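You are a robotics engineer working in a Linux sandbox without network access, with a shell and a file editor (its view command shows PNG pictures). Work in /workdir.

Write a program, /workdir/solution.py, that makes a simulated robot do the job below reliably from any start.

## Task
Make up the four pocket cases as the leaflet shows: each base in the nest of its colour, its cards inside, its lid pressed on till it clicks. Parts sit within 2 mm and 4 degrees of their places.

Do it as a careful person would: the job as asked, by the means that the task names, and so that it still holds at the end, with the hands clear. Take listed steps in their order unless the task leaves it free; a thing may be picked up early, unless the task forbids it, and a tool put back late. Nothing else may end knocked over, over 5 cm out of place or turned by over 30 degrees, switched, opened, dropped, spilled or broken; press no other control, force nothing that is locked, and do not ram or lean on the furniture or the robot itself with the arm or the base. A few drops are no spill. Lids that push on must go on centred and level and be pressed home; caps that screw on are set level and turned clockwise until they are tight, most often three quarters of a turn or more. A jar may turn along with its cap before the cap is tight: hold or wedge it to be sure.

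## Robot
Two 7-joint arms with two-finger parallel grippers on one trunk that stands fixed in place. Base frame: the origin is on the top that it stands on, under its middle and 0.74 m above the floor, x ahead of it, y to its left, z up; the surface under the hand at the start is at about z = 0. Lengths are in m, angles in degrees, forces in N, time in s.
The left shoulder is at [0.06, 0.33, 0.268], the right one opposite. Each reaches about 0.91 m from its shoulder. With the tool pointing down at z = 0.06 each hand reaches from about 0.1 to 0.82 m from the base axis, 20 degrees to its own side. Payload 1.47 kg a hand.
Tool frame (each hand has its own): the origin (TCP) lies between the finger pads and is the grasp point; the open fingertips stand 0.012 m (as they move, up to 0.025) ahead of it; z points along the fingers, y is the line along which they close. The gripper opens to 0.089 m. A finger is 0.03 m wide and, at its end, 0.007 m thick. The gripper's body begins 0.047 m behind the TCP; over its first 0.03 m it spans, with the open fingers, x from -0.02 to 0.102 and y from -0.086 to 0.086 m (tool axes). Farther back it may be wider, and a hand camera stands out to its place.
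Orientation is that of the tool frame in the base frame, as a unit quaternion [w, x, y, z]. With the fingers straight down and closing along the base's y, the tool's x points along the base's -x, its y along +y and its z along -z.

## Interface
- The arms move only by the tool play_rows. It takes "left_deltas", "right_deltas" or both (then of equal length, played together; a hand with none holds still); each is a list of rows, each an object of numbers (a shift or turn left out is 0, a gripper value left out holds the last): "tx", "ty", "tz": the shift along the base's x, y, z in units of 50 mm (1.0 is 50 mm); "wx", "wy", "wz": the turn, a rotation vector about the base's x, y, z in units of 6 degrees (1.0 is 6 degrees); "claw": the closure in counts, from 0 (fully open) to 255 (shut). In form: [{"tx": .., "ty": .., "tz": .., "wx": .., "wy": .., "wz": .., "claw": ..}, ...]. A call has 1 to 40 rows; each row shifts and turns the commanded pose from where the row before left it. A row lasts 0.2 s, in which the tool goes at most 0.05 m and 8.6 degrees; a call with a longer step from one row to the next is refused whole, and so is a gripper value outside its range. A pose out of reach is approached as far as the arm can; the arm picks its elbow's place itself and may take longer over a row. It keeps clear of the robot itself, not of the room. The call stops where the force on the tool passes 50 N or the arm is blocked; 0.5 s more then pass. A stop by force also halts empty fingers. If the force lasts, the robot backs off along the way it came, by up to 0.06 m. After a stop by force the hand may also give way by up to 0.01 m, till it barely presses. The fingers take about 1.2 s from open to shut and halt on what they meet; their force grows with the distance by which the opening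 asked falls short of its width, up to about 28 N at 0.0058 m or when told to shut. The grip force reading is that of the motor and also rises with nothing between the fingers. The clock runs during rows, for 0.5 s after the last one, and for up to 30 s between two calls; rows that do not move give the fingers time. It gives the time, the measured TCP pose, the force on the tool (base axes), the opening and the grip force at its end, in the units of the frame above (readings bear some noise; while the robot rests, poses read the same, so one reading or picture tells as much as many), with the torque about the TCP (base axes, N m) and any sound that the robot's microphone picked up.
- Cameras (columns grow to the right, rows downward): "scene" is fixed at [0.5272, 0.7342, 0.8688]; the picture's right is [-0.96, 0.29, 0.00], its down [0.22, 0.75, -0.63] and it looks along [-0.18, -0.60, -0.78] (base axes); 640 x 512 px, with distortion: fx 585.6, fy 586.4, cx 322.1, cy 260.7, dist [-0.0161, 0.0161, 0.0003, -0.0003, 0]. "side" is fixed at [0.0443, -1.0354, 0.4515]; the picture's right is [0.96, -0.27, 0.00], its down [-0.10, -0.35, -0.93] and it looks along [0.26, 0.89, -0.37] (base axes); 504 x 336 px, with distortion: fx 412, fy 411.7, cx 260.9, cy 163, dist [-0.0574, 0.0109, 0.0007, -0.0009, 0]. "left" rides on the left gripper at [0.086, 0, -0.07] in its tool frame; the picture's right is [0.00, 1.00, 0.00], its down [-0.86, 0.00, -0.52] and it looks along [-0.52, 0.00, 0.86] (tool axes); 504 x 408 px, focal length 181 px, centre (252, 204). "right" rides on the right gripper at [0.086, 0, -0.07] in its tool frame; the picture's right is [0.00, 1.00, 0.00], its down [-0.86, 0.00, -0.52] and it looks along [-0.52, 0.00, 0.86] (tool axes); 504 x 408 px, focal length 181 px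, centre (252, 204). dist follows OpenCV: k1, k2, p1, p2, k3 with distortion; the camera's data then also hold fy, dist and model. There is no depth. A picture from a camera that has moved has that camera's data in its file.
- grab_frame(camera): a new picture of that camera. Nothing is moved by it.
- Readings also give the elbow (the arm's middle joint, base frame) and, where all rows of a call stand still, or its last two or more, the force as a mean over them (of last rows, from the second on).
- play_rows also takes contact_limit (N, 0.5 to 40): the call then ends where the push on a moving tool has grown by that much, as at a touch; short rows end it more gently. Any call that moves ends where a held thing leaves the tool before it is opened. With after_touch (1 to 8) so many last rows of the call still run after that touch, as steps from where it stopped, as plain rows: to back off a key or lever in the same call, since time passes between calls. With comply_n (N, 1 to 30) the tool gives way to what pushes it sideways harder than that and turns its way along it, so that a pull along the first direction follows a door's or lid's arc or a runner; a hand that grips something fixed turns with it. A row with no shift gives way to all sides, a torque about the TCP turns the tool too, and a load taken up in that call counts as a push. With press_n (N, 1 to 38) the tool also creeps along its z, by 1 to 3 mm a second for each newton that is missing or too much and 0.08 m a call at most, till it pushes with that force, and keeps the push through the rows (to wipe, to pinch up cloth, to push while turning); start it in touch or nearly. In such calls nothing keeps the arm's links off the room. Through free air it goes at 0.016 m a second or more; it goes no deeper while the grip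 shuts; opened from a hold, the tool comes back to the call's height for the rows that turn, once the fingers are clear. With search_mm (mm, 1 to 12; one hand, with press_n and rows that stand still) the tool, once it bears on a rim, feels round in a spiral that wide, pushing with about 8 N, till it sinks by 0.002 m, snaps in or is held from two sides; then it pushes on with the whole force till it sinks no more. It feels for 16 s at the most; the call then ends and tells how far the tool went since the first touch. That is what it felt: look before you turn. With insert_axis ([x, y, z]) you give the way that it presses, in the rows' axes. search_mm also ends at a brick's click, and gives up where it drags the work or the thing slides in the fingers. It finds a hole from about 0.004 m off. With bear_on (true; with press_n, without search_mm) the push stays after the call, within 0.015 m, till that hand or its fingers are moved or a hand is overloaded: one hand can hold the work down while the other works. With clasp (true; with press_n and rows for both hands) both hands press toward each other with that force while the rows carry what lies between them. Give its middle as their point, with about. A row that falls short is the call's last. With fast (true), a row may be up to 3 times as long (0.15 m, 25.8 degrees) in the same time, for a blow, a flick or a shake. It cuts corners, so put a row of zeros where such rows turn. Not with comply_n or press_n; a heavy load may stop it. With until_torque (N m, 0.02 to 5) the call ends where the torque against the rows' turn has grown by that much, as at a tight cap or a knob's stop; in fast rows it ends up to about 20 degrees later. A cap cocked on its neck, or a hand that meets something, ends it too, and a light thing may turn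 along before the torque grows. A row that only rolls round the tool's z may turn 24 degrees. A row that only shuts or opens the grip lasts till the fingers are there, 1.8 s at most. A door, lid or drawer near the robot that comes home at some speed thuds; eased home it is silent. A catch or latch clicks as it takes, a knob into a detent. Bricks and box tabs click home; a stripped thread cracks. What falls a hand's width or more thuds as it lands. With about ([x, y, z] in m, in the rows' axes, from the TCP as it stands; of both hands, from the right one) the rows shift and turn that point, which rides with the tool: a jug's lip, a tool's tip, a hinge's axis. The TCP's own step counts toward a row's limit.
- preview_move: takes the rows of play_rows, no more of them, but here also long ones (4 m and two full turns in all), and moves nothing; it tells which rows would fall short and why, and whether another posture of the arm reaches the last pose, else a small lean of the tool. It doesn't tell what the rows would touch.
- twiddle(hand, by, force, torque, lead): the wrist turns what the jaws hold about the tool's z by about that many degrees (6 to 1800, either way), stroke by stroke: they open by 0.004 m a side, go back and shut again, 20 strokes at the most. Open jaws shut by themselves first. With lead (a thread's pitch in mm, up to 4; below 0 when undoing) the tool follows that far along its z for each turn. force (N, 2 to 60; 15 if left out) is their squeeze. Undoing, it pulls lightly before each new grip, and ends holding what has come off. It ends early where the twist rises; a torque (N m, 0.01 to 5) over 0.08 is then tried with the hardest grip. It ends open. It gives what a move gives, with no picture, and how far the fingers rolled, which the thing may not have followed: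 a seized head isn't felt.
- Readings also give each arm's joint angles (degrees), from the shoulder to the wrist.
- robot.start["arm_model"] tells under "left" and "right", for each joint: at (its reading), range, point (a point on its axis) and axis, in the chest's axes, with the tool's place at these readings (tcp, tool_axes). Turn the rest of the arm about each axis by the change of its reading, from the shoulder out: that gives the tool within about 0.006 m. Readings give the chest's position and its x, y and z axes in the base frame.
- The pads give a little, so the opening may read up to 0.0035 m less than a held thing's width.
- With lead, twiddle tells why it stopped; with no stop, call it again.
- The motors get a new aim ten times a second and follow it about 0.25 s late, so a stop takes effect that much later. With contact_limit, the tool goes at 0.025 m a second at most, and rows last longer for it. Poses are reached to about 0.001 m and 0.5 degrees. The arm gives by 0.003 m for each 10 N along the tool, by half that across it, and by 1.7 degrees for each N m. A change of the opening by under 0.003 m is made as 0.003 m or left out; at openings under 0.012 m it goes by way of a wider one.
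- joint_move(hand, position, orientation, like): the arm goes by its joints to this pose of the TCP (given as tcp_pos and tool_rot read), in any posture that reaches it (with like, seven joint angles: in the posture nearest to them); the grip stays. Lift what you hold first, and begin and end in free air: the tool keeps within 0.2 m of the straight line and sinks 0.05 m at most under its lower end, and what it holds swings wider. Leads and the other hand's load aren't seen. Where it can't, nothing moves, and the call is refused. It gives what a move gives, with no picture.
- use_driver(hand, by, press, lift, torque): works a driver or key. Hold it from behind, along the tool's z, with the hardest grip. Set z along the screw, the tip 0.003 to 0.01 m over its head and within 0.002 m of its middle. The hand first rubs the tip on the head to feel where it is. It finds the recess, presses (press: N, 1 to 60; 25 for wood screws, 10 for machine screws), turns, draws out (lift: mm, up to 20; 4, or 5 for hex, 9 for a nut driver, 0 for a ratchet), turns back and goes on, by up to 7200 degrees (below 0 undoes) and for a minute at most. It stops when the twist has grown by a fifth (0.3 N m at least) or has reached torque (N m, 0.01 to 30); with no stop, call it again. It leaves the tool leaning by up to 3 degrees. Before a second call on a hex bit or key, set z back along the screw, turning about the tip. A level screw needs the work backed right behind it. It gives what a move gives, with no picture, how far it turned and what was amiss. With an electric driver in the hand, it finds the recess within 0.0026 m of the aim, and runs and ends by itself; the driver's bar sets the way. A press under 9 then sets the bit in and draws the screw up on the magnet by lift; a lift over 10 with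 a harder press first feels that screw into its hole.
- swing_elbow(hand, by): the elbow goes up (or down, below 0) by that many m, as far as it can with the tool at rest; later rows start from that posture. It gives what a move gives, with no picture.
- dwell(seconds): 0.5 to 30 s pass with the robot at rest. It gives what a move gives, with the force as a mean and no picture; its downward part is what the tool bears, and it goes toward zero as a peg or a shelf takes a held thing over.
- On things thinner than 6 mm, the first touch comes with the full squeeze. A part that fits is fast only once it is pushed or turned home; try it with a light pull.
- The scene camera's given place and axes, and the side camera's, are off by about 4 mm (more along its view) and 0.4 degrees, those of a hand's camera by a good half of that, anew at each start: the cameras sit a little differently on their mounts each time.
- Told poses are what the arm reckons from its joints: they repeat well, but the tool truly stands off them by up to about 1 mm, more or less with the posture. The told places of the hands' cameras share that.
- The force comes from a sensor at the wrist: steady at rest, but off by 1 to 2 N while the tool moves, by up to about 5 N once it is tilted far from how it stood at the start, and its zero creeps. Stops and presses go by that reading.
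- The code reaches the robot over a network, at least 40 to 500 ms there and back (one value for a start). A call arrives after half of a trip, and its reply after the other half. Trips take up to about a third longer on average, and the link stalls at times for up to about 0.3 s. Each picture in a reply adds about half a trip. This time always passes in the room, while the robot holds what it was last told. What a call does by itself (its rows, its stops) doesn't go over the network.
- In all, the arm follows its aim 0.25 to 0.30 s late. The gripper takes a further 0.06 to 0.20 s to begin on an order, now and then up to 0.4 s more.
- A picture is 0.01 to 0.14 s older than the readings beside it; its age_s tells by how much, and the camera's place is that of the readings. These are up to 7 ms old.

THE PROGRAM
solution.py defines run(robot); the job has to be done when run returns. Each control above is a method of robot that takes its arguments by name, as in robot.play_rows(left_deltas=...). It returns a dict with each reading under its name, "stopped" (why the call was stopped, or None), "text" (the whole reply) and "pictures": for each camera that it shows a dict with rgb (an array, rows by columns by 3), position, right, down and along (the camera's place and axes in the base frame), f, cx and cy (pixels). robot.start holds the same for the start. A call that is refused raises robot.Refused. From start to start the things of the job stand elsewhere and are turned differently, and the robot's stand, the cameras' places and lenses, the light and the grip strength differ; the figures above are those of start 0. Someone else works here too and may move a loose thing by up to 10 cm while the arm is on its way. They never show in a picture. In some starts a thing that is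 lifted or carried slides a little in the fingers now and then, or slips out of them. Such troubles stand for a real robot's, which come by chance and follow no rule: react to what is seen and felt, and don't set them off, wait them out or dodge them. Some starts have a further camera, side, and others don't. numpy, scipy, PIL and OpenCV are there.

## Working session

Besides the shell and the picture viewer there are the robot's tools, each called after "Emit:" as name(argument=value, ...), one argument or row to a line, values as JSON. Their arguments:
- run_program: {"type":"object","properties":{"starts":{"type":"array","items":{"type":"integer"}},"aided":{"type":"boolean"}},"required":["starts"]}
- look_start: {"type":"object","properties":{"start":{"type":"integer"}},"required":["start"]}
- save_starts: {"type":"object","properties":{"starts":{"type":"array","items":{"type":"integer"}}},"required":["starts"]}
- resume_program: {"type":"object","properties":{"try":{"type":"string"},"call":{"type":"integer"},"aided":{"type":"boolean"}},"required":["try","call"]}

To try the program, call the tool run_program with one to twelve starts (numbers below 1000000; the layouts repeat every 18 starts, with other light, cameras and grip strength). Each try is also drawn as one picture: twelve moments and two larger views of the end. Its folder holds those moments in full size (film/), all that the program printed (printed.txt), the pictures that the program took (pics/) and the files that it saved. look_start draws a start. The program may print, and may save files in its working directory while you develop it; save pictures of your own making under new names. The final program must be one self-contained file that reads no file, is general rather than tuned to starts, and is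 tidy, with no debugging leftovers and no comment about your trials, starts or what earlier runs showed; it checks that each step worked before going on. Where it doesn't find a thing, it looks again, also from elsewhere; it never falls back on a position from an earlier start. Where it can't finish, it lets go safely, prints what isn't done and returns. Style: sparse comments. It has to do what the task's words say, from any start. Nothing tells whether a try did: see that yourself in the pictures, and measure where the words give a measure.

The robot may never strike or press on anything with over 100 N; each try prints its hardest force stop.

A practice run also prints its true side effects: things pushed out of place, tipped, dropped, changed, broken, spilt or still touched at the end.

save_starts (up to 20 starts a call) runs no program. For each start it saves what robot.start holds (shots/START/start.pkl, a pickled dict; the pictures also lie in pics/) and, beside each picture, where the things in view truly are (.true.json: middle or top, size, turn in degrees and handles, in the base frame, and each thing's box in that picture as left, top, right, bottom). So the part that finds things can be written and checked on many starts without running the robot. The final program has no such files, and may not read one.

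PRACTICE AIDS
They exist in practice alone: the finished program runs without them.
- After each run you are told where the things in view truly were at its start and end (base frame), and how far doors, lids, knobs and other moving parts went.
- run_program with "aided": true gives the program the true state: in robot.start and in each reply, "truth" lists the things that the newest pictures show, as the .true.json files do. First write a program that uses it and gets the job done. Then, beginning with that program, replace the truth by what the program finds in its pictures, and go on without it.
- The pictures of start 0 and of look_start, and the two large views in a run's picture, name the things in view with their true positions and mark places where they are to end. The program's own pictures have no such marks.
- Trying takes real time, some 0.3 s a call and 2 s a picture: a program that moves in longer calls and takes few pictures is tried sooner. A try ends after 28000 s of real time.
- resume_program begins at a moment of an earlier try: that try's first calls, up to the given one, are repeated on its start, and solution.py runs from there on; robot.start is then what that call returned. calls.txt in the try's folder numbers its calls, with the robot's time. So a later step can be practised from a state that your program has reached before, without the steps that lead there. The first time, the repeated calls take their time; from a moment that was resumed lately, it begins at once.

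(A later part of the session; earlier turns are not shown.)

```bash
cd /workdir && cat src/a_head.py && cat src/e_job.py | head -420
```

```text
"""Makes up four pocket cases: bases into their nests, card packs into the bases, lids pressed on."""
import itertools
from collections import namedtuple

import cv2
import numpy as np
from scipy.ndimage import gaussian_filter1d
from scipy.optimize import least_squares
from scipy.spatial import ConvexHull
from scipy.spatial.transform import Rotation

MM = 0.001
DEG = np.pi / 180

(OTHER, HIDDEN, TABLE, BOARD, BAND, RED, BLUE, GREEN, BLACK, WHITE, YELLOW, PINK, TEAL) = range(13)
COLOUR_NAMES = {RED: "red", BLUE: "blue", GREEN: "green", BLACK: "black",
                WHITE: "white", YELLOW: "yellow", PINK: "pink", TEAL: "teal"}

# The leaflet's order. The jig's x points to the leaflet, as does the banded end of each pack.
CARDS = {RED: WHITE, BLUE: YELLOW, GREEN: PINK, BLACK: TEAL}
NESTS = {RED: (0.062, 0.052), BLUE: (0.062, -0.052), GREEN: (-0.062, 0.052), BLACK: (-0.062, -0.052)}
JIG_SIZE = (0.248, 0.216, 0.014)
NEST_FLOOR = 0.010
DOT_RADIUS = 0.0198
STRIPE_SIZE = (0.080, 0.012)
STRIPE_Y = 0.0951
BAND_X = (0.019, 0.035)
LEAFLET_WIDTH, LEAFLET_SLANT, LEAFLET_LEAN = 0.42, 0.306, 30

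# profile: (inset, height) up the side, and likewise the edges that show within the outline on a near
# and a far side; grip: width in the fingers; tip: height of the fingertips above the foot;
# entry and seat: height of the foot where the part meets its place and where it is home; proud: by how much
# it may stand above that when it has been let down.
Shape = namedtuple("Shape", "name size profile near_edges far_edges grip tip entry seat proud")
BASE = Shape("base", (0.0984, 0.0585, 0.017), ((0.0002, 0), (0.0002, 0.005), (0.0019, 0.0163)),
             ((0.0018, 0.0166), (0.0039, 0.017)), ((0.004, 0.0055),), grip=0.055, tip=0.0075, entry=0.014, seat=0.010, proud=0.0013)
PACK = Shape("card pack", (0.090, 0.050, 0.022), ((0, 0), (0, 0.022)),
             ((0, 0.022),), (), grip=0.050, tip=0.0145, entry=0.027, seat=0.0145, proud=0.0015)
LID = Shape("lid", (0.0983, 0.0584, 0.025), ((0.0003, 0), (0, 0.023), (0.0026, 0.025)),
            ((0.0008, 0.0225),), (), grip=0.059, tip=0.008, entry=0.027, seat=0.015, proud=0.006)
SIDEWAYS = {shape: shape._replace(size=(length, height, width), profile=((0, 0), (0, width)), near_edges=(),
                                  far_edges=(), grip=height, tip=width - 0.014)
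            for shape in (BASE, PACK, LID) for length, width, height in [shape.size]}
FLAT, UPSIDE_DOWN, ASKEW, ON_SIDE = range(4)

# A hand's frame has its origin at the TCP, z up the wrist and x away from the camera.
HAND_TO_TOOL = np.diag([-1.0, 1.0, -1.0, 1.0])
CAMERA_PLACE = np.array([-0.0858, 0.0, 0.07])
CAMERA_TILT = 31.2
FULL_OPENING = 0.0888
SHOULDERS = {"left": np.array([0.06, 0.33]), "right": np.array([0.06, -0.33])}
SHOULDER_HEIGHT = 0.268
WRIST = 0.247
STRIDE, TURN_STRIDE = 0.045, 8
LOOK_HEIGHT = 0.045


# ---------------------------------------------------------------- geometry

def frame(x=0.0, y=0.0, z=0.0, yaw=0.0, pitch=0.0, roll=0.0):
    pose = np.eye(4)
    pose[:3, :3] = Rotation.from_euler("ZYX", [yaw, pitch, roll], degrees=True).as_matrix()
    pose[:3, 3] = x, y, z
    return pose


def from_vector(vector):
    """Poses from rows of shift and rotation vector."""
    vector = np.asarray(vector, float)
    pose = np.zeros(vector.shape[:-1] + (4, 4))
    pose[..., :3, :3] = Rotation.from_rotvec(vector[..., 3:]).as_matrix()
    pose[..., :3, 3] = vector[..., :3]
    pose[..., 3, 3] = 1
    return pose


def to_vector(pose):
    return np.r_[pose[:3, 3], Rotation.from_matrix(pose[:3, :3]).as_rotvec()]


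def relative(origin, pose):
    return np.linalg.inv(origin) @ pose


def transform(pose, points):
    return points @ np.swapaxes(pose[..., :3, :3], -1, -2) + pose[..., None, :3, 3]


def heading(pose):
    return np.degrees(np.arctan2(-pose[0, 1], pose[1, 1]))


def tilt(pose):
    return np.degrees(np.arccos(np.clip(pose[2, 2], -1, 1)))


def apart(one, other):
    return np.linalg.norm(one[:2, 3] - other[:2, 3])


def wrap(angle, period=360):
    return (angle + period / 2) % period - period / 2


def grid(xs, ys, zs):
    return np.array(list(itertools.product(xs, ys, zs)), float)


def corners(size):
    return grid((-size[0] / 2, size[0] / 2), (-size[1] / 2, size[1] / 2), (0, size[2]))


def circle(radius, z, count):
    angles = np.linspace(0, 2 * np.pi, count, endpoint=False)
    return np.c_[radius * np.cos(angles), radius * np.sin(angles), np.full(count, z)]


def slack(x, y, z, roll, pitch, yaw):
    """How far a pose may be off along and about its own axes, from mm and degrees."""
    return np.array([x * MM, y * MM, z * MM, roll * DEG, pitch * DEG, yaw * DEG])


def fingertip(opening):
    """How far the fingertips stand ahead of the TCP; the fingers swing on an arc."""
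    return np.sqrt(0.055 ** 2 - (0.0355 - (FULL_OPENING - opening) / 2) ** 2) - 0.030


# ---------------------------------------------------------------- the job

Grip = namedtuple("Grip", "cost plain pose held width rights", defaults=(False,))
Way = namedtuple("Way", "cost arm grip opening turn", defaults=(None,))


def grips(shape):
    """Ways to take a part: the hand's pose on it, its pose in the shut hand, and the width to straddle."""
    found = []
    for flip, shift, twist, (lean, rise) in itertools.product(
            (0, 180), (0, -11, 11, -22, 22, -33, 33), (0, -10, 10, -20, 20),
            ((0, 0), (-15, 0), (15, 0), (30, 0), (45, 0), (0, 3.5), (0, 8), (0, 12))):
        lowest = (shape.tip if lean == 0 or shape is BASE else 0.004) + rise * MM
        tip = lowest + 0.015 * abs(np.sin(lean * DEG))
        pose, square = (frame(shift * MM, 0, tip, yaw, lean) @ frame(z=fingertip(shape.grip))
                        for yaw in (flip + twist, flip))
        width = shape.size[1] / np.cos(twist * DEG) + 0.03 * abs(np.tan(twist * DEG))
        cost = (shift / 11) ** 2 + abs(lean) / 5 + abs(twist) / 2 + 30 * rise * MM / shape.size[2] / 4
        if lowest < shape.size[2] - (0.007 if twist else 0.0035):
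            found.append(Grip(cost, lean == twist == rise == 0 and abs(shift) < 12, pose, np.linalg.inv(square), width))
    return found


def righting_grips(shape, lie):
    """Grips for a part that lies the wrong way. Their held pose is where it comes to lie when it has been
    stood on an edge, leaning past its balance, and let go."""
    length, width, height = shape.size
    found = []
    if lie == ON_SIDE:
        for grip, side in itertools.product(grips(SIDEWAYS[shape]), (-1, 1)):
            fall = frame(0, side * height / 2, roll=side * 40) @ frame(0, side * width / 2)
            found += [grip._replace(held=grip.held @ fall, rights=True)] * grip.plain
    else:
        for flip in (0, 180):
            pose = frame(yaw=flip) @ frame(length / 2 - 0.014, 0, 0.0165, pitch=55) @ frame(z=fingertip(width))
            edge = frame(yaw=flip) @ frame(-length / 2, 0, height, pitch=120 if shape is LID else 113)
            found.append(Grip(0, False, pose, relative(pose, edge @ frame(-length / 2, yaw=180 + flip)), width, True))
    return found


def has_room(hand, opening, boxes, gap):
    points = transform(hand, hand_points(opening))
    tall = [box for box in boxes if box.size[2] > 0.06]
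    return clearance(points, boxes) > gap and clearance(points, tall) > gap + 0.004


def colour_of(shape, case):
    return CARDS[case] if shape is PACK else case


ORDER = (BASE, PACK, LID)
GRIPS = {shape: grips(shape) for shape in ORDER}
RIGHTING_GRIPS = {(shape, lie): righting_grips(shape, lie) for shape in ORDER for lie in (ON_SIDE, UPSIDE_DOWN)}
PROBES = np.vstack([[(0, 0, 0)], circle(1.2 * MM, 0, 6)[[0, 3, 1, 4, 2, 5]], circle(2.4 * MM, 0, 8)])


class Job:
    def __init__(self, robot):
        self.robot = robot
        self.arms = [Arm(robot, side) for side in SHOULDERS]
        self.bench = None
        self.active = None
        self.shut = set()
        self.doubt = None  # shape, colour and rough place of a part that needs a closer look
        self.places, self.awkward, self.missed, self.troubled = {}, [], [], set()
        self.caution = dict.fromkeys(self.arms, 0)

    # ------------------------------------------------------------ getting about

    def rest(self, arm, start):
        """A pose aside, far enough out that the arm's elbow doesn't lean toward the other arm."""
        twist = np.clip(arm.stance(start)[3], 30, 330)
        rests = arm.poses([(arm.outward * bearing, distance, 0.15, twist, 0, 0)
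                           for bearing in (78, 55, 35, 15, -5) for distance in (0.42, 0.35, 0.28)])
        gaps = clearance(transform(rests, arm.points()), self.bench.tall())
        return rests[np.argmax(np.minimum(gaps, 0.04))]

    def park(self, arm):
        arm.travel(self.rest(arm, arm.aim), self.bench.in_the_way())

    def use(self, arm):
        """Gives the arm the bench to itself."""
        if arm is not self.active:
            self.park(self.other(arm))
            self.active = arm

    def other(self, arm):
        return self.arms[1 - self.arms.index(arm)]

    def go(self, arm, pose, opening=None):
        """Travels there if the arm can and has a way back, and tells whether it did."""
        self.use(arm)
        boxes = self.bench.in_the_way()
        path, back = (arm.route(*ends, arm.points(), boxes) for ends in ((arm.aim, pose), (pose, self.rest(arm, pose))))
        if path is None or back is None or not arm.allows(path):
            return False
        try:
            arm.travel(pose, boxes, opening)
        except FellShort:
            return False
        return True

    # ------------------------------------------------------------ looking

    def look(self, arm, view=None):
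        view = view or arm.view()
        other = self.other(arm)
        covers = [transform(other.pose, other.points())]
        if arm.load:
            covers.append(transform(view.hand @ arm.load.pose, corners(arm.load.shape.size)))
        if view.camera[2, 2] < -0.5:
            self.bench.observe(view, covers)
        return view

    def find_bench(self):
        views = [arm.view(self.robot.start) for arm in self.arms]
        lookouts = [(arm, twist) for twist in (120, 240, 60, 300) for arm in self.arms]
        while True:
            jig = find_jig(views)
            leaflet = None if jig is None else find_leaflet(views, jig)
            if leaflet is not None:
                break
            if not lookouts:
                raise Trouble("the jig and the leaflet weren't found")
            arm, twist = lookouts.pop(0)
            arm.travel(arm.poses([(-15 * arm.outward, 0.25, 0.36, twist, 0, 0)])[0], ROBOT_BOXES)
            views.append(arm.view())
        self.bench = Bench(jig, leaflet)
        for arm, view in zip(self.arms, views):
            arm.jig = jig
            self.look(arm, view)

    def calibrate(self, arm):
        """Looks at the jig from several sides, to learn how the camera sits on the hand."""
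        way = self.bench.jig[:2, 3] - arm.shoulder
        bearing, distance = np.degrees(np.arctan2(way[1], way[0])), min(np.linalg.norm(way), 0.58)
        twists = [65, 180, 295, 240, 120]
        if arm.stance(arm.aim)[3] > 180:
            twists = [360 - twist for twist in twists]
        for twist in twists:
            pose = arm.poses([(bearing, distance, 0.16, twist, 0, 0)])[0] @ frame(-0.015)
            if len(arm.sightings) < 3 and self.go(arm, pose, FULL_OPENING):
                view = arm.view()
                fit = fit_jig(view, arm.jig)
                if fit.support > 0.5:
                    arm.sightings.append((view.told, relative(view.camera, fit.pose), fit.information))
                    arm.jig, arm.mount = calibrate(arm.sightings, arm.jig, arm.mount)
                    view.camera = view.told @ from_vector(arm.mount)
                say("calib", arm.side, round(fit.support, 2), brief(arm.jig), (arm.mount / slack(1, 1, 1, 1, 1, 1)).round(1))  #D
                self.look(arm, view)
        if len(arm.sightings) < 2:
            raise Trouble(f"the {arm.side} camera couldn't get a view of the jig")
        self.bench.jig = arm.jig

    def trip(self, arm, pose):
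        """Roughly how much trouble it is for the arm to get there."""
        return np.abs(arm.stance(pose) - arm.stance(arm.aim)) @ (1 / 150, 2, 0, 1 / 200, 0, 0) + (arm is not self.active)

    def inspect(self, place, count):
        """Close views of a place on the bench, from sides that differ, and the arms that took them."""
        tall, takers, views = self.bench.tall(), [], []
        poses = np.array([frame(*place, z, yaw) @ frame(x, y) for z in (0.12, 0.2) for yaw in range(0, 360, 30)
                          for x, y in ((-0.02, 0.08), (-0.02, -0.08), (-0.03, 0), (0.07, 0))])
        sights = np.linspace(transform(poses, CAMERA_PLACE[None])[:, 0], (*place, 0.03), 8, axis=1)
        clear = (clearance(transform(poses, hand_points(FULL_OPENING)), tall) > 0.02) & (clearance(sights, tall) > 0)
        lookouts = [(arm, pose, sight[0]) for arm in self.arms for pose, sight in zip(poses[clear], sights[clear])
                    if arm.strain(pose) < np.inf]

        def cost(index):
            arm, pose, eye = lookouts[index]
            sameness = sum(max(0.14 - np.linalg.norm((eye - view.camera[:3, 3])[:2]), 0) for view in views)
            return 2 * self.trip(arm, pose) + arm.strain(pose) / 2 + 20 * pose[2, 3] + 50 * sameness

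        for _ in range(count + 8):
            if lookouts and len(views) < count:
                arm, pose, _ = lookouts.pop(min(range(len(lookouts)), key=cost))
                if self.go(arm, pose, FULL_OPENING):
                    views.append(arm.view())
                    takers.append(arm)
        return takers, views

    def track_down(self, shape, colour, place):
        """Looks closely for a part round that place; it may lie askew on the jig or on other parts."""
        bench = self.bench
        takers, views = self.inspect(place, 3)
        bench.forget(colour, place)
        spots = grid(*(np.arange(-0.14, 0.141, 0.01) + middle for middle in place), [0.025])
        alike = [thing.box for thing in bench.things if thing.colour == colour and thing.weight > 1]
        spots = spots[clearance(spots[:, None] * (1, 1, 0), alike + bench.tall()) > 0.005]
        upright, sideways = (find_stray(views, spots, model, colour) for model in (shape, SIDEWAYS[shape]))
        lie, pose = (ON_SIDE, sideways.pose) if sideways.score > upright.score + 0.1 else (ASKEW, upright.pose)
        if pose is not None:
            bench.forget(colour, pose[:2, 3])
            foot = transform(pose, part_points(shape)) * (1, 1, 0)
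            if lie == ON_SIDE or clearance(foot, bench.around()) < 0.001 or pose[2, 3] > 0.004 or tilt(pose) > 9:
                bench.note(shape, colour, pose, lie)
        for arm, view in zip(takers, views):
            self.look(arm, view)

    def search(self, found, centre):
        """Looks over the table, from the centre outward, until found() or nothing is left to see."""
        bench = self.bench
        stances = [(bearing, distance, 0.24, twist, 0, 0) for bearing in range(-100, 101, 25)
                   for distance in (0.28, 0.42, 0.55) for twist in range(45, 316, 45)]
        lookouts = []
        for arm in self.arms:
            poses = arm.poses(stances)
            poses = poses[(clearance(transform(poses, arm.points()), bench.tall()) > 0.03)
                          & (poses[:, 1, 3] * arm.outward > -0.1)]
            x, y, _ = np.moveaxis(transform(np.linalg.inv(poses), bench.ground), -1, 0)
            in_view = (x > -0.12) & (x < 0.22) & (np.abs(y) < 0.26 + 0.4 * x) & ((x < 0.07) | (np.abs(y) > 0.2))
            lookouts += zip(itertools.repeat(arm), poses, in_view)
        likely = np.exp(-np.linalg.norm(bench.ground[:, :2] - centre, axis=1) / 0.2)

        def worth(index):
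            arm, pose, in_view = lookouts[index]
            return np.sum(likely[in_view & bench.unseen]) / (1.5 + self.trip(arm, pose))

        for _ in range(24):
            if found() or not lookouts:
                break
            best = max(range(len(lookouts)), key=worth)
            if worth(best) == 0:
                break
            arm, pose, in_view = lookouts.pop(best)
            if self.go(arm, pose):
                self.look(arm)
                likely[in_view] *= 0.3
                say("lookout", arm.side, arm.stance(pose)[:4].round(2), len(bench.things))  #D

    def locate(self, shape, colour):
        bench = self.bench
        last = self.places.get((shape, colour), bench.jig[:2, 3])
        for afresh in (False, True):
            if bench.find(shape, colour) is None:
                bench.unseen |= afresh
                self.search(lambda: bench.find(shape, colour), last)
            for place in last + circle(0.13, 0, 5)[:, :2] if afresh else (last, bench.jig[:2, 3]):
                if bench.find(shape, colour) is None:
                    self.track_down(shape, colour, place)
        thing = bench.find(shape, colour)
        if thing is None:
            raise NotFound("it wasn't found")
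        self.places[shape, colour] = thing.pose[:2, 3]
        return thing

    # ------------------------------------------------------------ planning

    def seat(self, arm, shape, case, turn):
        return arm.jig @ frame(*NESTS[case], shape.seat, turn)

    def hover(self, shape, seated):
        """The hand's pose over its seated one, from which the part clears what is in the nest."""
        below = PACK.seat + PACK.size[2] if shape is LID else shape.entry
        return raised(seated, below + 0.012 - shape.seat)

    def takes(self, pose, grips, boxes):
        """The ways in which a part at this pose can be taken."""
        near = [box for box in boxes if clearance(pose[None, :3, 3] * (1, 1, 0), [box]) < 0.3] + [Box(frame(), (4, 4, 0))]
        for grip in grips:
            hand = pose @ grip.pose
            strains = {arm: arm.strain(hand) for arm in self.arms}
            if min(strains.values()) < np.inf and has_room(hand, grip.width, near, 0.001):
                for play in (0.016, 0.01, 0.006):
                    if has_room(hand, grip.width + play, near, 0.0025):
                        yield from (Way(grip.cost + (0.016 - play) * 250 + strain, arm, grip, grip.width + play)
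                                    for arm, strain in strains.items() if strain < np.inf)
                        break

    def direct_ways(self, pose, shape, case, boxes):
        """The ways to bring a part from this pose straight to its seat."""
        for way in self.takes(pose, [grip for grip in GRIPS[shape] if grip.plain], boxes):
            arm, hand = way.arm, pose @ way.grip.pose
            for turn in (0,) if shape is PACK else (0, 180):
                seated = self.seat(arm, shape, case, turn) @ way.grip.pose
                if arm.strain(seated) < np.inf and has_room(seated, shape.grip + 0.012, self.bench.tall(), 0.004):
                    swing = abs(arm.stance(seated)[3] - arm.stance(hand)[3])
                    yield way._replace(cost=way.cost + arm.strain(seated) / 2 + swing / 200, turn=turn)

    def free_spots(self, arm, load, near, boxes, case=None, limit=np.inf):
        """Hand poses, well apart, that set the load down on clear table, from where it can go to its case."""
        shape, shunned = load.shape, list(self.awkward)
        spots = self.bench.ground[clearance(self.bench.ground[:, None] * (1, 1, 0), boxes) > 0.05]
        vectors = grid(range(len(spots)), [0], np.arange(0, 360, 30) * DEG)
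        vectors = np.c_[spots[vectors[:, 0].astype(int), :2], np.zeros((len(vectors), 3)), vectors[:, 2]]
        turns = np.abs(wrap(vectors[:, 5] / DEG - heading(near)))
        order = np.argsort(np.linalg.norm(vectors[:, :2] - near[:2, 3], axis=1) + turns / 1500)
        outline, fingers = part_points(shape), hand_points(min(shape.grip + 0.03, FULL_OPENING))
        for pose in from_vector(vectors[order]):
            hand = pose @ np.linalg.inv(load.pose)
            if any(apart(pose, other) < 0.05 for other in shunned) or arm.strain(hand) > min(limit, 3):
                continue
            points = np.vstack([transform(pose, outline), transform(hand, fingers)])
            onward = (self.direct_ways(pose, shape, case, boxes) if load.lie == FLAT
                      else self.takes(pose, RIGHTING_GRIPS[shape, load.lie], boxes))
            if (self.bench.on_table(points[:len(outline)]) and clearance(points, boxes) > 0.015
                    and (case is None or any(way.cost < limit for way in onward))):
                shunned.append(pose)
                yield hand

    def plan(self, thing, shape, case):
        """How to take the part next: for its seat, or to set it down where it can be taken for that."""
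        pose, boxes = thing.fits[shape].pose, self.bench.around(thing)

        def cost(way):
            arm, hand = way.arm, pose @ way.grip.pose
            trip = abs(arm.stance(hand)[3] - arm.stance(arm.aim)[3]) / 150
            is_there = arm is self.active and self.is_over(arm, hand)
            misses = sum(np.abs((hand - other) * (0, 0, 0.05, 1)).max() < 0.006 for other in self.missed)
            purpose = 5 * (way.turn is None) - 10 * way.grip.rights
            return way.cost + purpose + trip + (arm is not self.active) - 2 * is_there + 3 * misses

        caution = dict(self.caution)
        grips = RIGHTING_GRIPS.get((shape, thing.lie), []) + GRIPS[shape] * (thing.lie != ON_SIDE)
        ways = list(self.takes(pose, grips, boxes))
        if thing.lie == FLAT and not self.bench.on_jig(pose, shape):
            ways += self.direct_ways(pose, shape, case, boxes)
        ways.sort(key=cost)
        ways = (way for way in ways if way.arm.strain(pose @ way.grip.pose, caution[way.arm]) < np.inf)
        for way in itertools.islice(ways, 24):
            load = Load(shape, thing.colour, way.grip.held)
            if way.turn is None:
                ends = itertools.islice(self.free_spots(way.arm, load, pose, boxes), 2)
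            else:
                ends = [self.seat(way.arm, shape, case, way.turn) @ way.grip.pose]
            if any(self.works(way, load, pose, end) for end in ends):
                return way
            caution[way.arm] += 0.005
        return None

    def works(self, way, load, pose, end):
        """Whether the arm can go and take the load from that pose, and carry it till the hand is at the end pose."""
        arm, hand, boxes = way.arm, pose @ way.grip.pose, self.bench.in_the_way()
        self.use(arm)
        paths = [arm.route(arm.aim, raised(hand, LOOK_HEIGHT), arm.points(way.opening), boxes), hand[None],
                 arm.route(hand, raised(end, 0.03), arm.points(load.shape.grip, load), boxes), end[None]]
        return all(path is not None for path in paths) and arm.allows(*paths)

    @staticmethod
    def is_over(arm, hand):
        return apart(hand, arm.aim) < 0.02 and np.linalg.norm(to_vector(relative(hand, arm.aim))[3:]) < 12 * DEG

    # ------------------------------------------------------------ handling

    def approach(self, shape, colour, case):
        """Brings a hand over the part, until a look from there agrees with the plan."""
        way = view = None
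        for looks in range(6):
            thing = self.locate(shape, colour)
            pose = thing.fits[shape].pose
            self.doubt = shape, colour, pose[:2, 3]
            if way and (thing.stray or thing.seen_in is view and (way.turn is not None or looks > 1)):
                hand = pose @ way.grip.pose
                if (self.is_over(way.arm, hand) and has_room(hand, way.opening, self.bench.around(thing), 0.0012)
                        and (way.arm.strain(hand) < 1 or way.arm.allows(hand[None]))):
                    return thing, way, hand
            way = self.plan(thing, shape, case)
            if way is None:
                if thing.weight > 2 and thing.lie in (FLAT, ASKEW):
                    self.drag(thing, shape)
                raise Trouble("neither hand can take it as it lies")
            say("plan", way.arm.side, brief(pose), "grip", brief(way.grip.pose, 1000), round(way.opening, 3), "turn", way.turn, "ev %.1f w %.1f" % (thing.lid_evidence, thing.weight), way.arm.stance(pose @ way.grip.pose)[[0, 1, 3]].round(2))  #D
            way.arm.travel(raised(pose @ way.grip.pose, LOOK_HEIGHT), self.bench.in_the_way(), way.opening)
            view = self.look(way.arm)
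        raise Trouble("it couldn't be approached")

    def drag(self, thing, shape):
        """Slides a part that is hemmed in to where it can be taken, with the shut fingers pressed on it."""
        pose, boxes = thing.fits[shape].pose, self.bench.around(thing)
        outline = transform(pose, part_points(shape))
        least = min(clearance(outline, boxes), 0.003) - 0.003
        plain = [grip for grip in GRIPS[shape] if grip.plain]
        height = 0.0045 if shape is BASE else shape.size[2]
        options = []
        for shift in np.vstack([circle(length, 0, 16) for length in (0.025, 0.05, 0.08, 0.12)]):
            swept = outline + np.linspace(0, shift, 9)[:, None]
            gaps = clearance(swept, boxes)
            if gaps.min() > least and self.bench.on_table(swept[-1]):
                ease = min((way.cost for way in self.takes(frame(*shift) @ pose, plain, boxes)), default=30)
                options.append((ease + 30 * np.linalg.norm(shift) - 200 * min(gaps[-1], 0.03), shift))
        hands = [frame(*transform(pose, np.array([(along, 0, height)]))[0], heading(pose) + yaw, lean)
                 @ frame(z=fingertip(0) + 0.015 * np.tan(lean * DEG))
                 for lean in (0, 25) for along in (0, -0.022, 0.022) for yaw in (0, 180, 90, 270)]
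        tries = ((arm, hand, frame(*shift) @ hand) for _, shift in sorted(options, key=lambda option: option[0])[:4]
                 for hand in hands for arm in self.arms)
        tries = ((arm, *ends) for arm, *ends in tries
                 if all(arm.strain(end) < 6 and has_room(end, 0, boxes, 0.002) for end in ends))
        for arm, start, end in itertools.islice(tries, 8):
            if self.go(arm, raised(start, LOOK_HEIGHT), 0) and arm.allows(np.array([start, end])):
                arm.set_opening(0)
                arm.move(raised(start, 0.01))
                arm.lower(start[2, 3] - 0.01, 3, 0.003)
                arm.play(arm.rows_along([end @ relative(start, arm.aim)], 0.008) + [{}], press_n=6)
                arm.aim = arm.pose
                say("  dragged", brief(start), brief(end), brief(arm.pose))  #D
                self.bench.things.remove(thing)
                self.doubt = shape, thing.colour, (end @ relative(start, pose))[:2, 3]
                arm.rise(LOOK_HEIGHT)
                return

    def is_upside_down(self, arm, thing, shape):
        """A pack shows it by its face. The others are felt with shut fingers: a base is hollow, a lid is not."""
        if shape is PACK:
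            return is_blank(thing.seen_in, thing.pose)
        start, opening = arm.aim, arm.opening
        arm.set_opening(0)
        arm.move(frame(*thing.pose[:2, 3], 0.032 + fingertip(0), heading(start)))
        arm.lower(0.009 + fingertip(0), 3, 0.003)
        height = arm.pose[2, 3] - fingertip(0)
        say("  felt %.4f" % height)  #D
        arm.rise(0.032 - height)
        arm.move(start, opening)
        return 0.013 < height < 0.021 if shape is BASE else height < 0.013

    def grasp(self, arm, hand, opening, top, least):
        """Goes down round a part whose top is at that height, and shuts the fingers on at least that width."""
        if abs(arm.opening - opening) > 0.003:
            arm.set_opening(opening)
        arm.move(drawn_up(hand, top + 0.004 - transform(hand, hand_points(opening))[:, 2].min()))
```

```bash
cd /workdir && sed -n '420,700p' src/e_job.py
```

```text
        arm.move(drawn_up(hand, top + 0.004 - transform(hand, hand_points(opening))[:, 2].min()))
        touched = arm.lower(hand[2, 3], 4, 0.004, [hand])
        if touched or arm.pose[2, 3] > hand[2, 3] + 0.002:
            arm.aim = arm.pose
            raise Trouble("the fingers met something") if touched else FellShort("the arm didn't get down to it")
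        arm.set_opening(0)
        for _ in range(2):
            if arm.opening > least and arm.pose[2, 3] > hand[2, 3] + 0.002:  # the fingers rode up as it turned
                say("  rode up", arm.opening, brief(relative(hand, arm.pose), 1000))  #D
                arm.set_opening(arm.opening + 0.008)
                arm.set_opening(0)
        if arm.opening < least:
            raise Trouble("the fingers didn't shut on it")

    def take(self, shape, colour, case):
        """Takes the part up, and tells the turn with which it goes to its seat: None if it has to be taken anew."""
        thing, way, hand = self.approach(shape, colour, case)
        if way.turn is not None and (shape, colour) in self.troubled and self.is_upside_down(way.arm, thing, shape):
            thing.lie = UPSIDE_DOWN
            thing, way, hand = self.approach(shape, colour, case)
        _, arm, grip, opening, turn = way
        least = min(grip.width, shape.grip) - 0.01
        try:
            self.grasp(arm, hand, opening, box_corners(thing.box)[:, 2].max(), least)
            load = Load(shape, colour, grip.held, arm.opening, hand, FLAT if grip.rights or thing.stray else thing.lie)
            if turn is not None and abs(arm.opening - shape.grip) < 0.002:
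                load = self.measure(arm, load)
            elif turn is not None and shape is BASE and arm.opening > shape.grip and thing.lid_evidence < 30:
                thing.lid_evidence, self.doubt = max(thing.lid_evidence, 0) + 30, None
                raise Trouble("it is as wide as a lid")
            else:
                self.awkward.append(thing.pose)
                turn = None
        except Trouble:
            self.missed.append(hand)
            self.release(arm, 0.012 if arm.opening > least else opening)
            raise
        arm.load, self.doubt = load, None
        self.bench.things.remove(thing)
        return turn

    def measure(self, arm, load):
        """The load with its pose in the fingers as a picture shows it, while it still stands on the table."""
        view = arm.view()
        expected = view.hand @ load.pose
        expected = frame(*expected[:2, 3], 0, heading(expected))
        fit = fit_part([view], expected, load.shape, load.colour, slack(1.5, 0.5, 0.3, 0.1, 0.1, 0.5))
        say("  in hand %.4f" % arm.opening, brief(relative(view.hand @ load.pose, fit.pose), 1000), "sup %.2f sc %.2f" % (fit.support, fit.score))  #D
        if fit.score < 0.25:
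            raise Trouble("it isn't where it was seen")
        return load._replace(pose=relative(view.hand, fit.pose), view=view, support=fit.support)

    def release(self, arm, widen=0.012):
        """Opens the fingers a little and draws the hand straight up."""
        arm.load = None
        arm.set_opening(min(arm.opening + widen, FULL_OPENING))
        arm.rise(LOOK_HEIGHT)
        arm.straighten()

    def set_down(self, arm, case):
        """Puts the load on clear table, or else back where it was taken."""
        load, droop = arm.load, 0.015
        spots = (itertools.islice(self.free_spots(arm, load, arm.pose @ load.pose, self.bench.around(), *aim), 4)
                 for aim in ((case, 1.5), (case, 3), (case, 6), ()))
        for spot in itertools.chain(itertools.chain.from_iterable(spots), [load.origin]):
            if not (spot is load.origin and self.is_over(arm, spot) or self.go(arm, raised(spot, LOOK_HEIGHT))):
                continue
            self.look(arm)
            points = transform(spot, arm.points(load.shape.grip + 0.012))
            if spot is not load.origin and clearance(points, self.bench.around()) < 0.004:
                continue
            arm.lower(spot[2, 3] - 0.008, 3, 0.003)
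            say("  set down", brief(arm.pose @ load.pose))  #D
            if arm.pose[2, 3] < spot[2, 3] + droop:
                self.bench.note(load.shape, load.colour, spot @ load.pose, ASKEW if tilt(spot @ load.pose) > 1 else load.lie)
                self.release(arm)
                self.look(arm)
                return
            droop = arm.pose[2, 3] - spot[2, 3] + 0.003  # as early a touch elsewhere means that it hangs askew
            arm.move(raised(spot, LOOK_HEIGHT))
        raise Trouble("there is no clear place to put it down")

    def line_up(self, arm, case, turn):
        """The hand's pose that seats the load, from one picture of both the load and the jig.
        The load has to show there just as it did when it was taken."""
        load, shape, view = arm.load, arm.load.shape, arm.view()
        load.view.camera = view.camera
        pose = fit_part([load.view, view], view.hand @ load.pose, shape, load.colour,
                        slack(2, 0.3, 0.3, 0.1, 0.2, 0.3), 200).pose
        supports = [fit_edges([seen], pose, lambda eye: part_edges(shape, eye), slack(0.2, 0.2, 0.2, 0.1, 0.1, 0.1),
                              (1.25, 1)).support for seen in (load.view, view)]
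        covers = [transform(pose, corners(shape.size)), *map(box_corners, self.bench.case_boxes())]
        jig = fit_edges([view], arm.jig, jig_edges, slack(1.5, 1.5, 0.7, 0.15, 0.15, 0.3), (3, 2, 1.5), covers).pose
        say("  hover jig", brief(relative(arm.jig, jig), 1000), "part", brief(relative(view.hand @ load.pose, pose), 1000), np.round(supports, 2))  #D
        if min(supports) < min(0.6 * max(load.support, *supports), 0.5):
            raise Trouble("it has shifted in the fingers")
        arm.load = load._replace(pose=relative(view.hand, pose))
        seat = frame(*jig[:2, 3], 0, heading(jig)) @ relative(arm.jig, self.seat(arm, shape, case, turn))
        return seat @ np.linalg.inv(arm.load.pose)

    def put_in(self, arm, case, turn):
        shape = arm.load.shape
        seated = self.seat(arm, shape, case, turn) @ np.linalg.inv(arm.load.pose)
        arm.travel(self.hover(shape, seated), self.bench.in_the_way())
        seated = self.line_up(arm, case, turn)
        if JITTER: seated = frame(*np.random.default_rng(len(LOG)).normal(size=2) * JITTER) @ seated  #D
        hover = self.hover(shape, seated)
        arm.move(hover)
        lift = []
        for offset in PROBES:
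            above = [raised(seated @ frame(*offset), pose[2, 3] - seated[2, 3]) for pose in lift]
            arm.lower(seated[2, 3] - 0.003, 3.5, 0.002, lift + above)
            say("  down", (offset * 1000).round(1)[:2], brief(relative(seated, arm.pose), 1000))  #D
            if arm.pose[2, 3] < seated[2, 3] + shape.proud:
                break
            lift = [raised(arm.aim, max(hover[2, 3] - 0.01 - arm.aim[2, 3], 0.002))]
        else:
            arm.move(raised(lift[0], 0.01))
            raise Jammed("it didn't go in")
        self.bench.cases[case].append(shape)
        self.release(arm)
        self.look(arm)

    def count_lid(self, case):
        """Counts the lid as put on if it has come to lie squarely on its case."""
        lid = self.bench.find(LID, case)
        if lid:
            off = relative(self.seat(self.active, LID, case, 0), lid.pose)
            if np.linalg.norm(off[:3, 3]) < 0.005 and tilt(off) < 4 and abs(wrap(heading(off), 180)) < 4:
                self.bench.things.remove(lid)
                self.bench.cases[case].append(LID)
                say("  landed", brief(off, 1000))  #D

    def press(self, case):
        """Presses on the lid's top with the shut fingers till it clicks. A lid that stays high is taken off."""
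        tops = [(arm, raised(self.seat(arm, LID, case, turn), LID.size[2] + fingertip(0)))
                for arm in self.arms for turn in (0, 180)]
        for arm, top in sorted(tops, key=lambda entry: self.trip(*entry)):
            if self.is_over(arm, top) or self.go(arm, raised(top, LOOK_HEIGHT)):
                break
        else:
            raise FellShort("neither hand can get over it")
        arm.set_opening(0)
        arm.clicks, heights = 0, []
        for along, force in ((0, 32), (0, 38), (0.022, 32), (-0.022, 32)):
            if not arm.clicks:
                arm.move(top @ frame(along, 0, 0.008))
                arm.lower(top[2, 3] - 0.02, force, 0.002)
                heights.append(arm.pose[2, 3] - top[2, 3])
                say("  pressed", brief(relative(top, arm.pose), 1000), arm.clicks)  #D
                arm.move(top @ frame(along, 0, 0.025))
        if not arm.clicks and max(heights) > 0.0018:
            self.bench.cases[case].remove(LID)
            self.track_down(LID, case, top[:2, 3])
            self.take(LID, case, case)
            raise Jammed("it didn't click")
        self.shut.add(case)

    def recover(self, case=None):
        """Empties the hand, and takes a closer look at a part that has given trouble."""
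        arm, load = self.active, self.active.load
        if arm.holds():
            self.set_down(arm, case)
        elif load:
            way_back = (load.origin - arm.pose)[:2, 3]
            place = (arm.pose @ load.pose)[:2, 3] + way_back * 0.05 / max(np.linalg.norm(way_back), 0.1)
            self.doubt, self.places[load.shape, load.colour] = (load.shape, load.colour, place), place
            self.release(arm)
        if self.doubt:
            self.track_down(*self.doubt)
            self.doubt = None

    def add(self, case):
        """Puts the case's next part in, and tells whether that worked. Where a part keeps jamming, the one
        under it is put in anew."""
        parts, jams = self.bench.cases[case], 0
        wanted = min(len(parts) + 1, len(ORDER))
        self.caution, self.missed = dict.fromkeys(self.arms, 0), []
        for _ in range(12):
            shape = ORDER[min(len(parts), wanted - 1)]
            say("==", shape.name, COLOUR_NAMES[case])  #D
            try:
                self.recover(case)
                if shape is LID:
                    self.count_lid(case)
                if jams >= 2 and 0 < len(parts) < wanted:
                    jams, shape = 0, parts.pop()
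                    self.doubt = shape, colour_of(shape, case), self.seat(self.active, shape, case, 0)[:2, 3]
                elif len(parts) < wanted:
                    turn = self.take(shape, colour_of(shape, case), case)
                    if turn is not None:
                        self.put_in(self.active, case, turn)
                if len(parts) == wanted:
                    if shape is LID:
                        self.press(case)
                    return True
            except Trouble as trouble:
                print(f"{COLOUR_NAMES[colour_of(shape, case)]} {shape.name}: {trouble}")
                self.troubled.add((shape, colour_of(shape, case)))
                jams += isinstance(trouble, Jammed)
                self.caution[self.active] += 0.02 * isinstance(trouble, FellShort)
                if isinstance(trouble, NotFound):
                    break
        self.let_go()
        return False

    def let_go(self):
        """Empties the hand: on clear table if it can, or else on whatever is under it."""
        for _ in range(2):
            try:
                return self.recover()
            except Trouble as trouble:
                print(f"While letting go: {trouble}")
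        if self.active.holds():
            self.active.lower(0.02, 3, 0.003)
            self.release(self.active)

    def perform(self):
        self.find_bench()
        for arm in self.arms:
            arm.straighten()
            self.calibrate(arm)
        self.search(self.bench.all_found, self.bench.jig[:2, 3])
        say("things", [(COLOUR_NAMES[t.colour], t.shape.name[0], round(t.weight, 1)) for t in self.bench.things])  #D
        failures = dict.fromkeys(NESTS, 0)

        def rank(case):
            stage = min(len(self.bench.cases[case]), len(ORDER) - 1)
            thing = self.bench.find(ORDER[stage], colour_of(ORDER[stage], case))
            return failures[case], stage, np.linalg.norm(thing.pose[:2, 3] - self.active.shoulder) if thing else np.inf

        while waiting := [case for case in NESTS if case not in self.shut and failures[case] < 2]:
            case = min(waiting, key=rank)
            failures[case] += not self.add(case)

    def finish(self):
        if self.bench and self.active:
            self.let_go()
            self.park(self.active)

    def report(self):
        for case in NESTS:
            inside = self.bench.cases[case] if self.bench else []
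            missing = [shape.name for shape in ORDER if shape not in inside]
            state = "is made up" if case in self.shut else "has its lid on, but not pressed home"
            print(f"The {COLOUR_NAMES[case]} case {'still lacks its ' + ', '.join(missing) if missing else state}.")


def run(robot):
    robot = Logged(robot)  #D
    job = Job(robot)
    for step in (job.perform, job.finish):
        try:
            step()
        except Trouble as trouble:
            print(f"Stopped: {trouble}")
        except Exception: robot.save(); raise  #D
    robot.save()  #D
    job.report()
```

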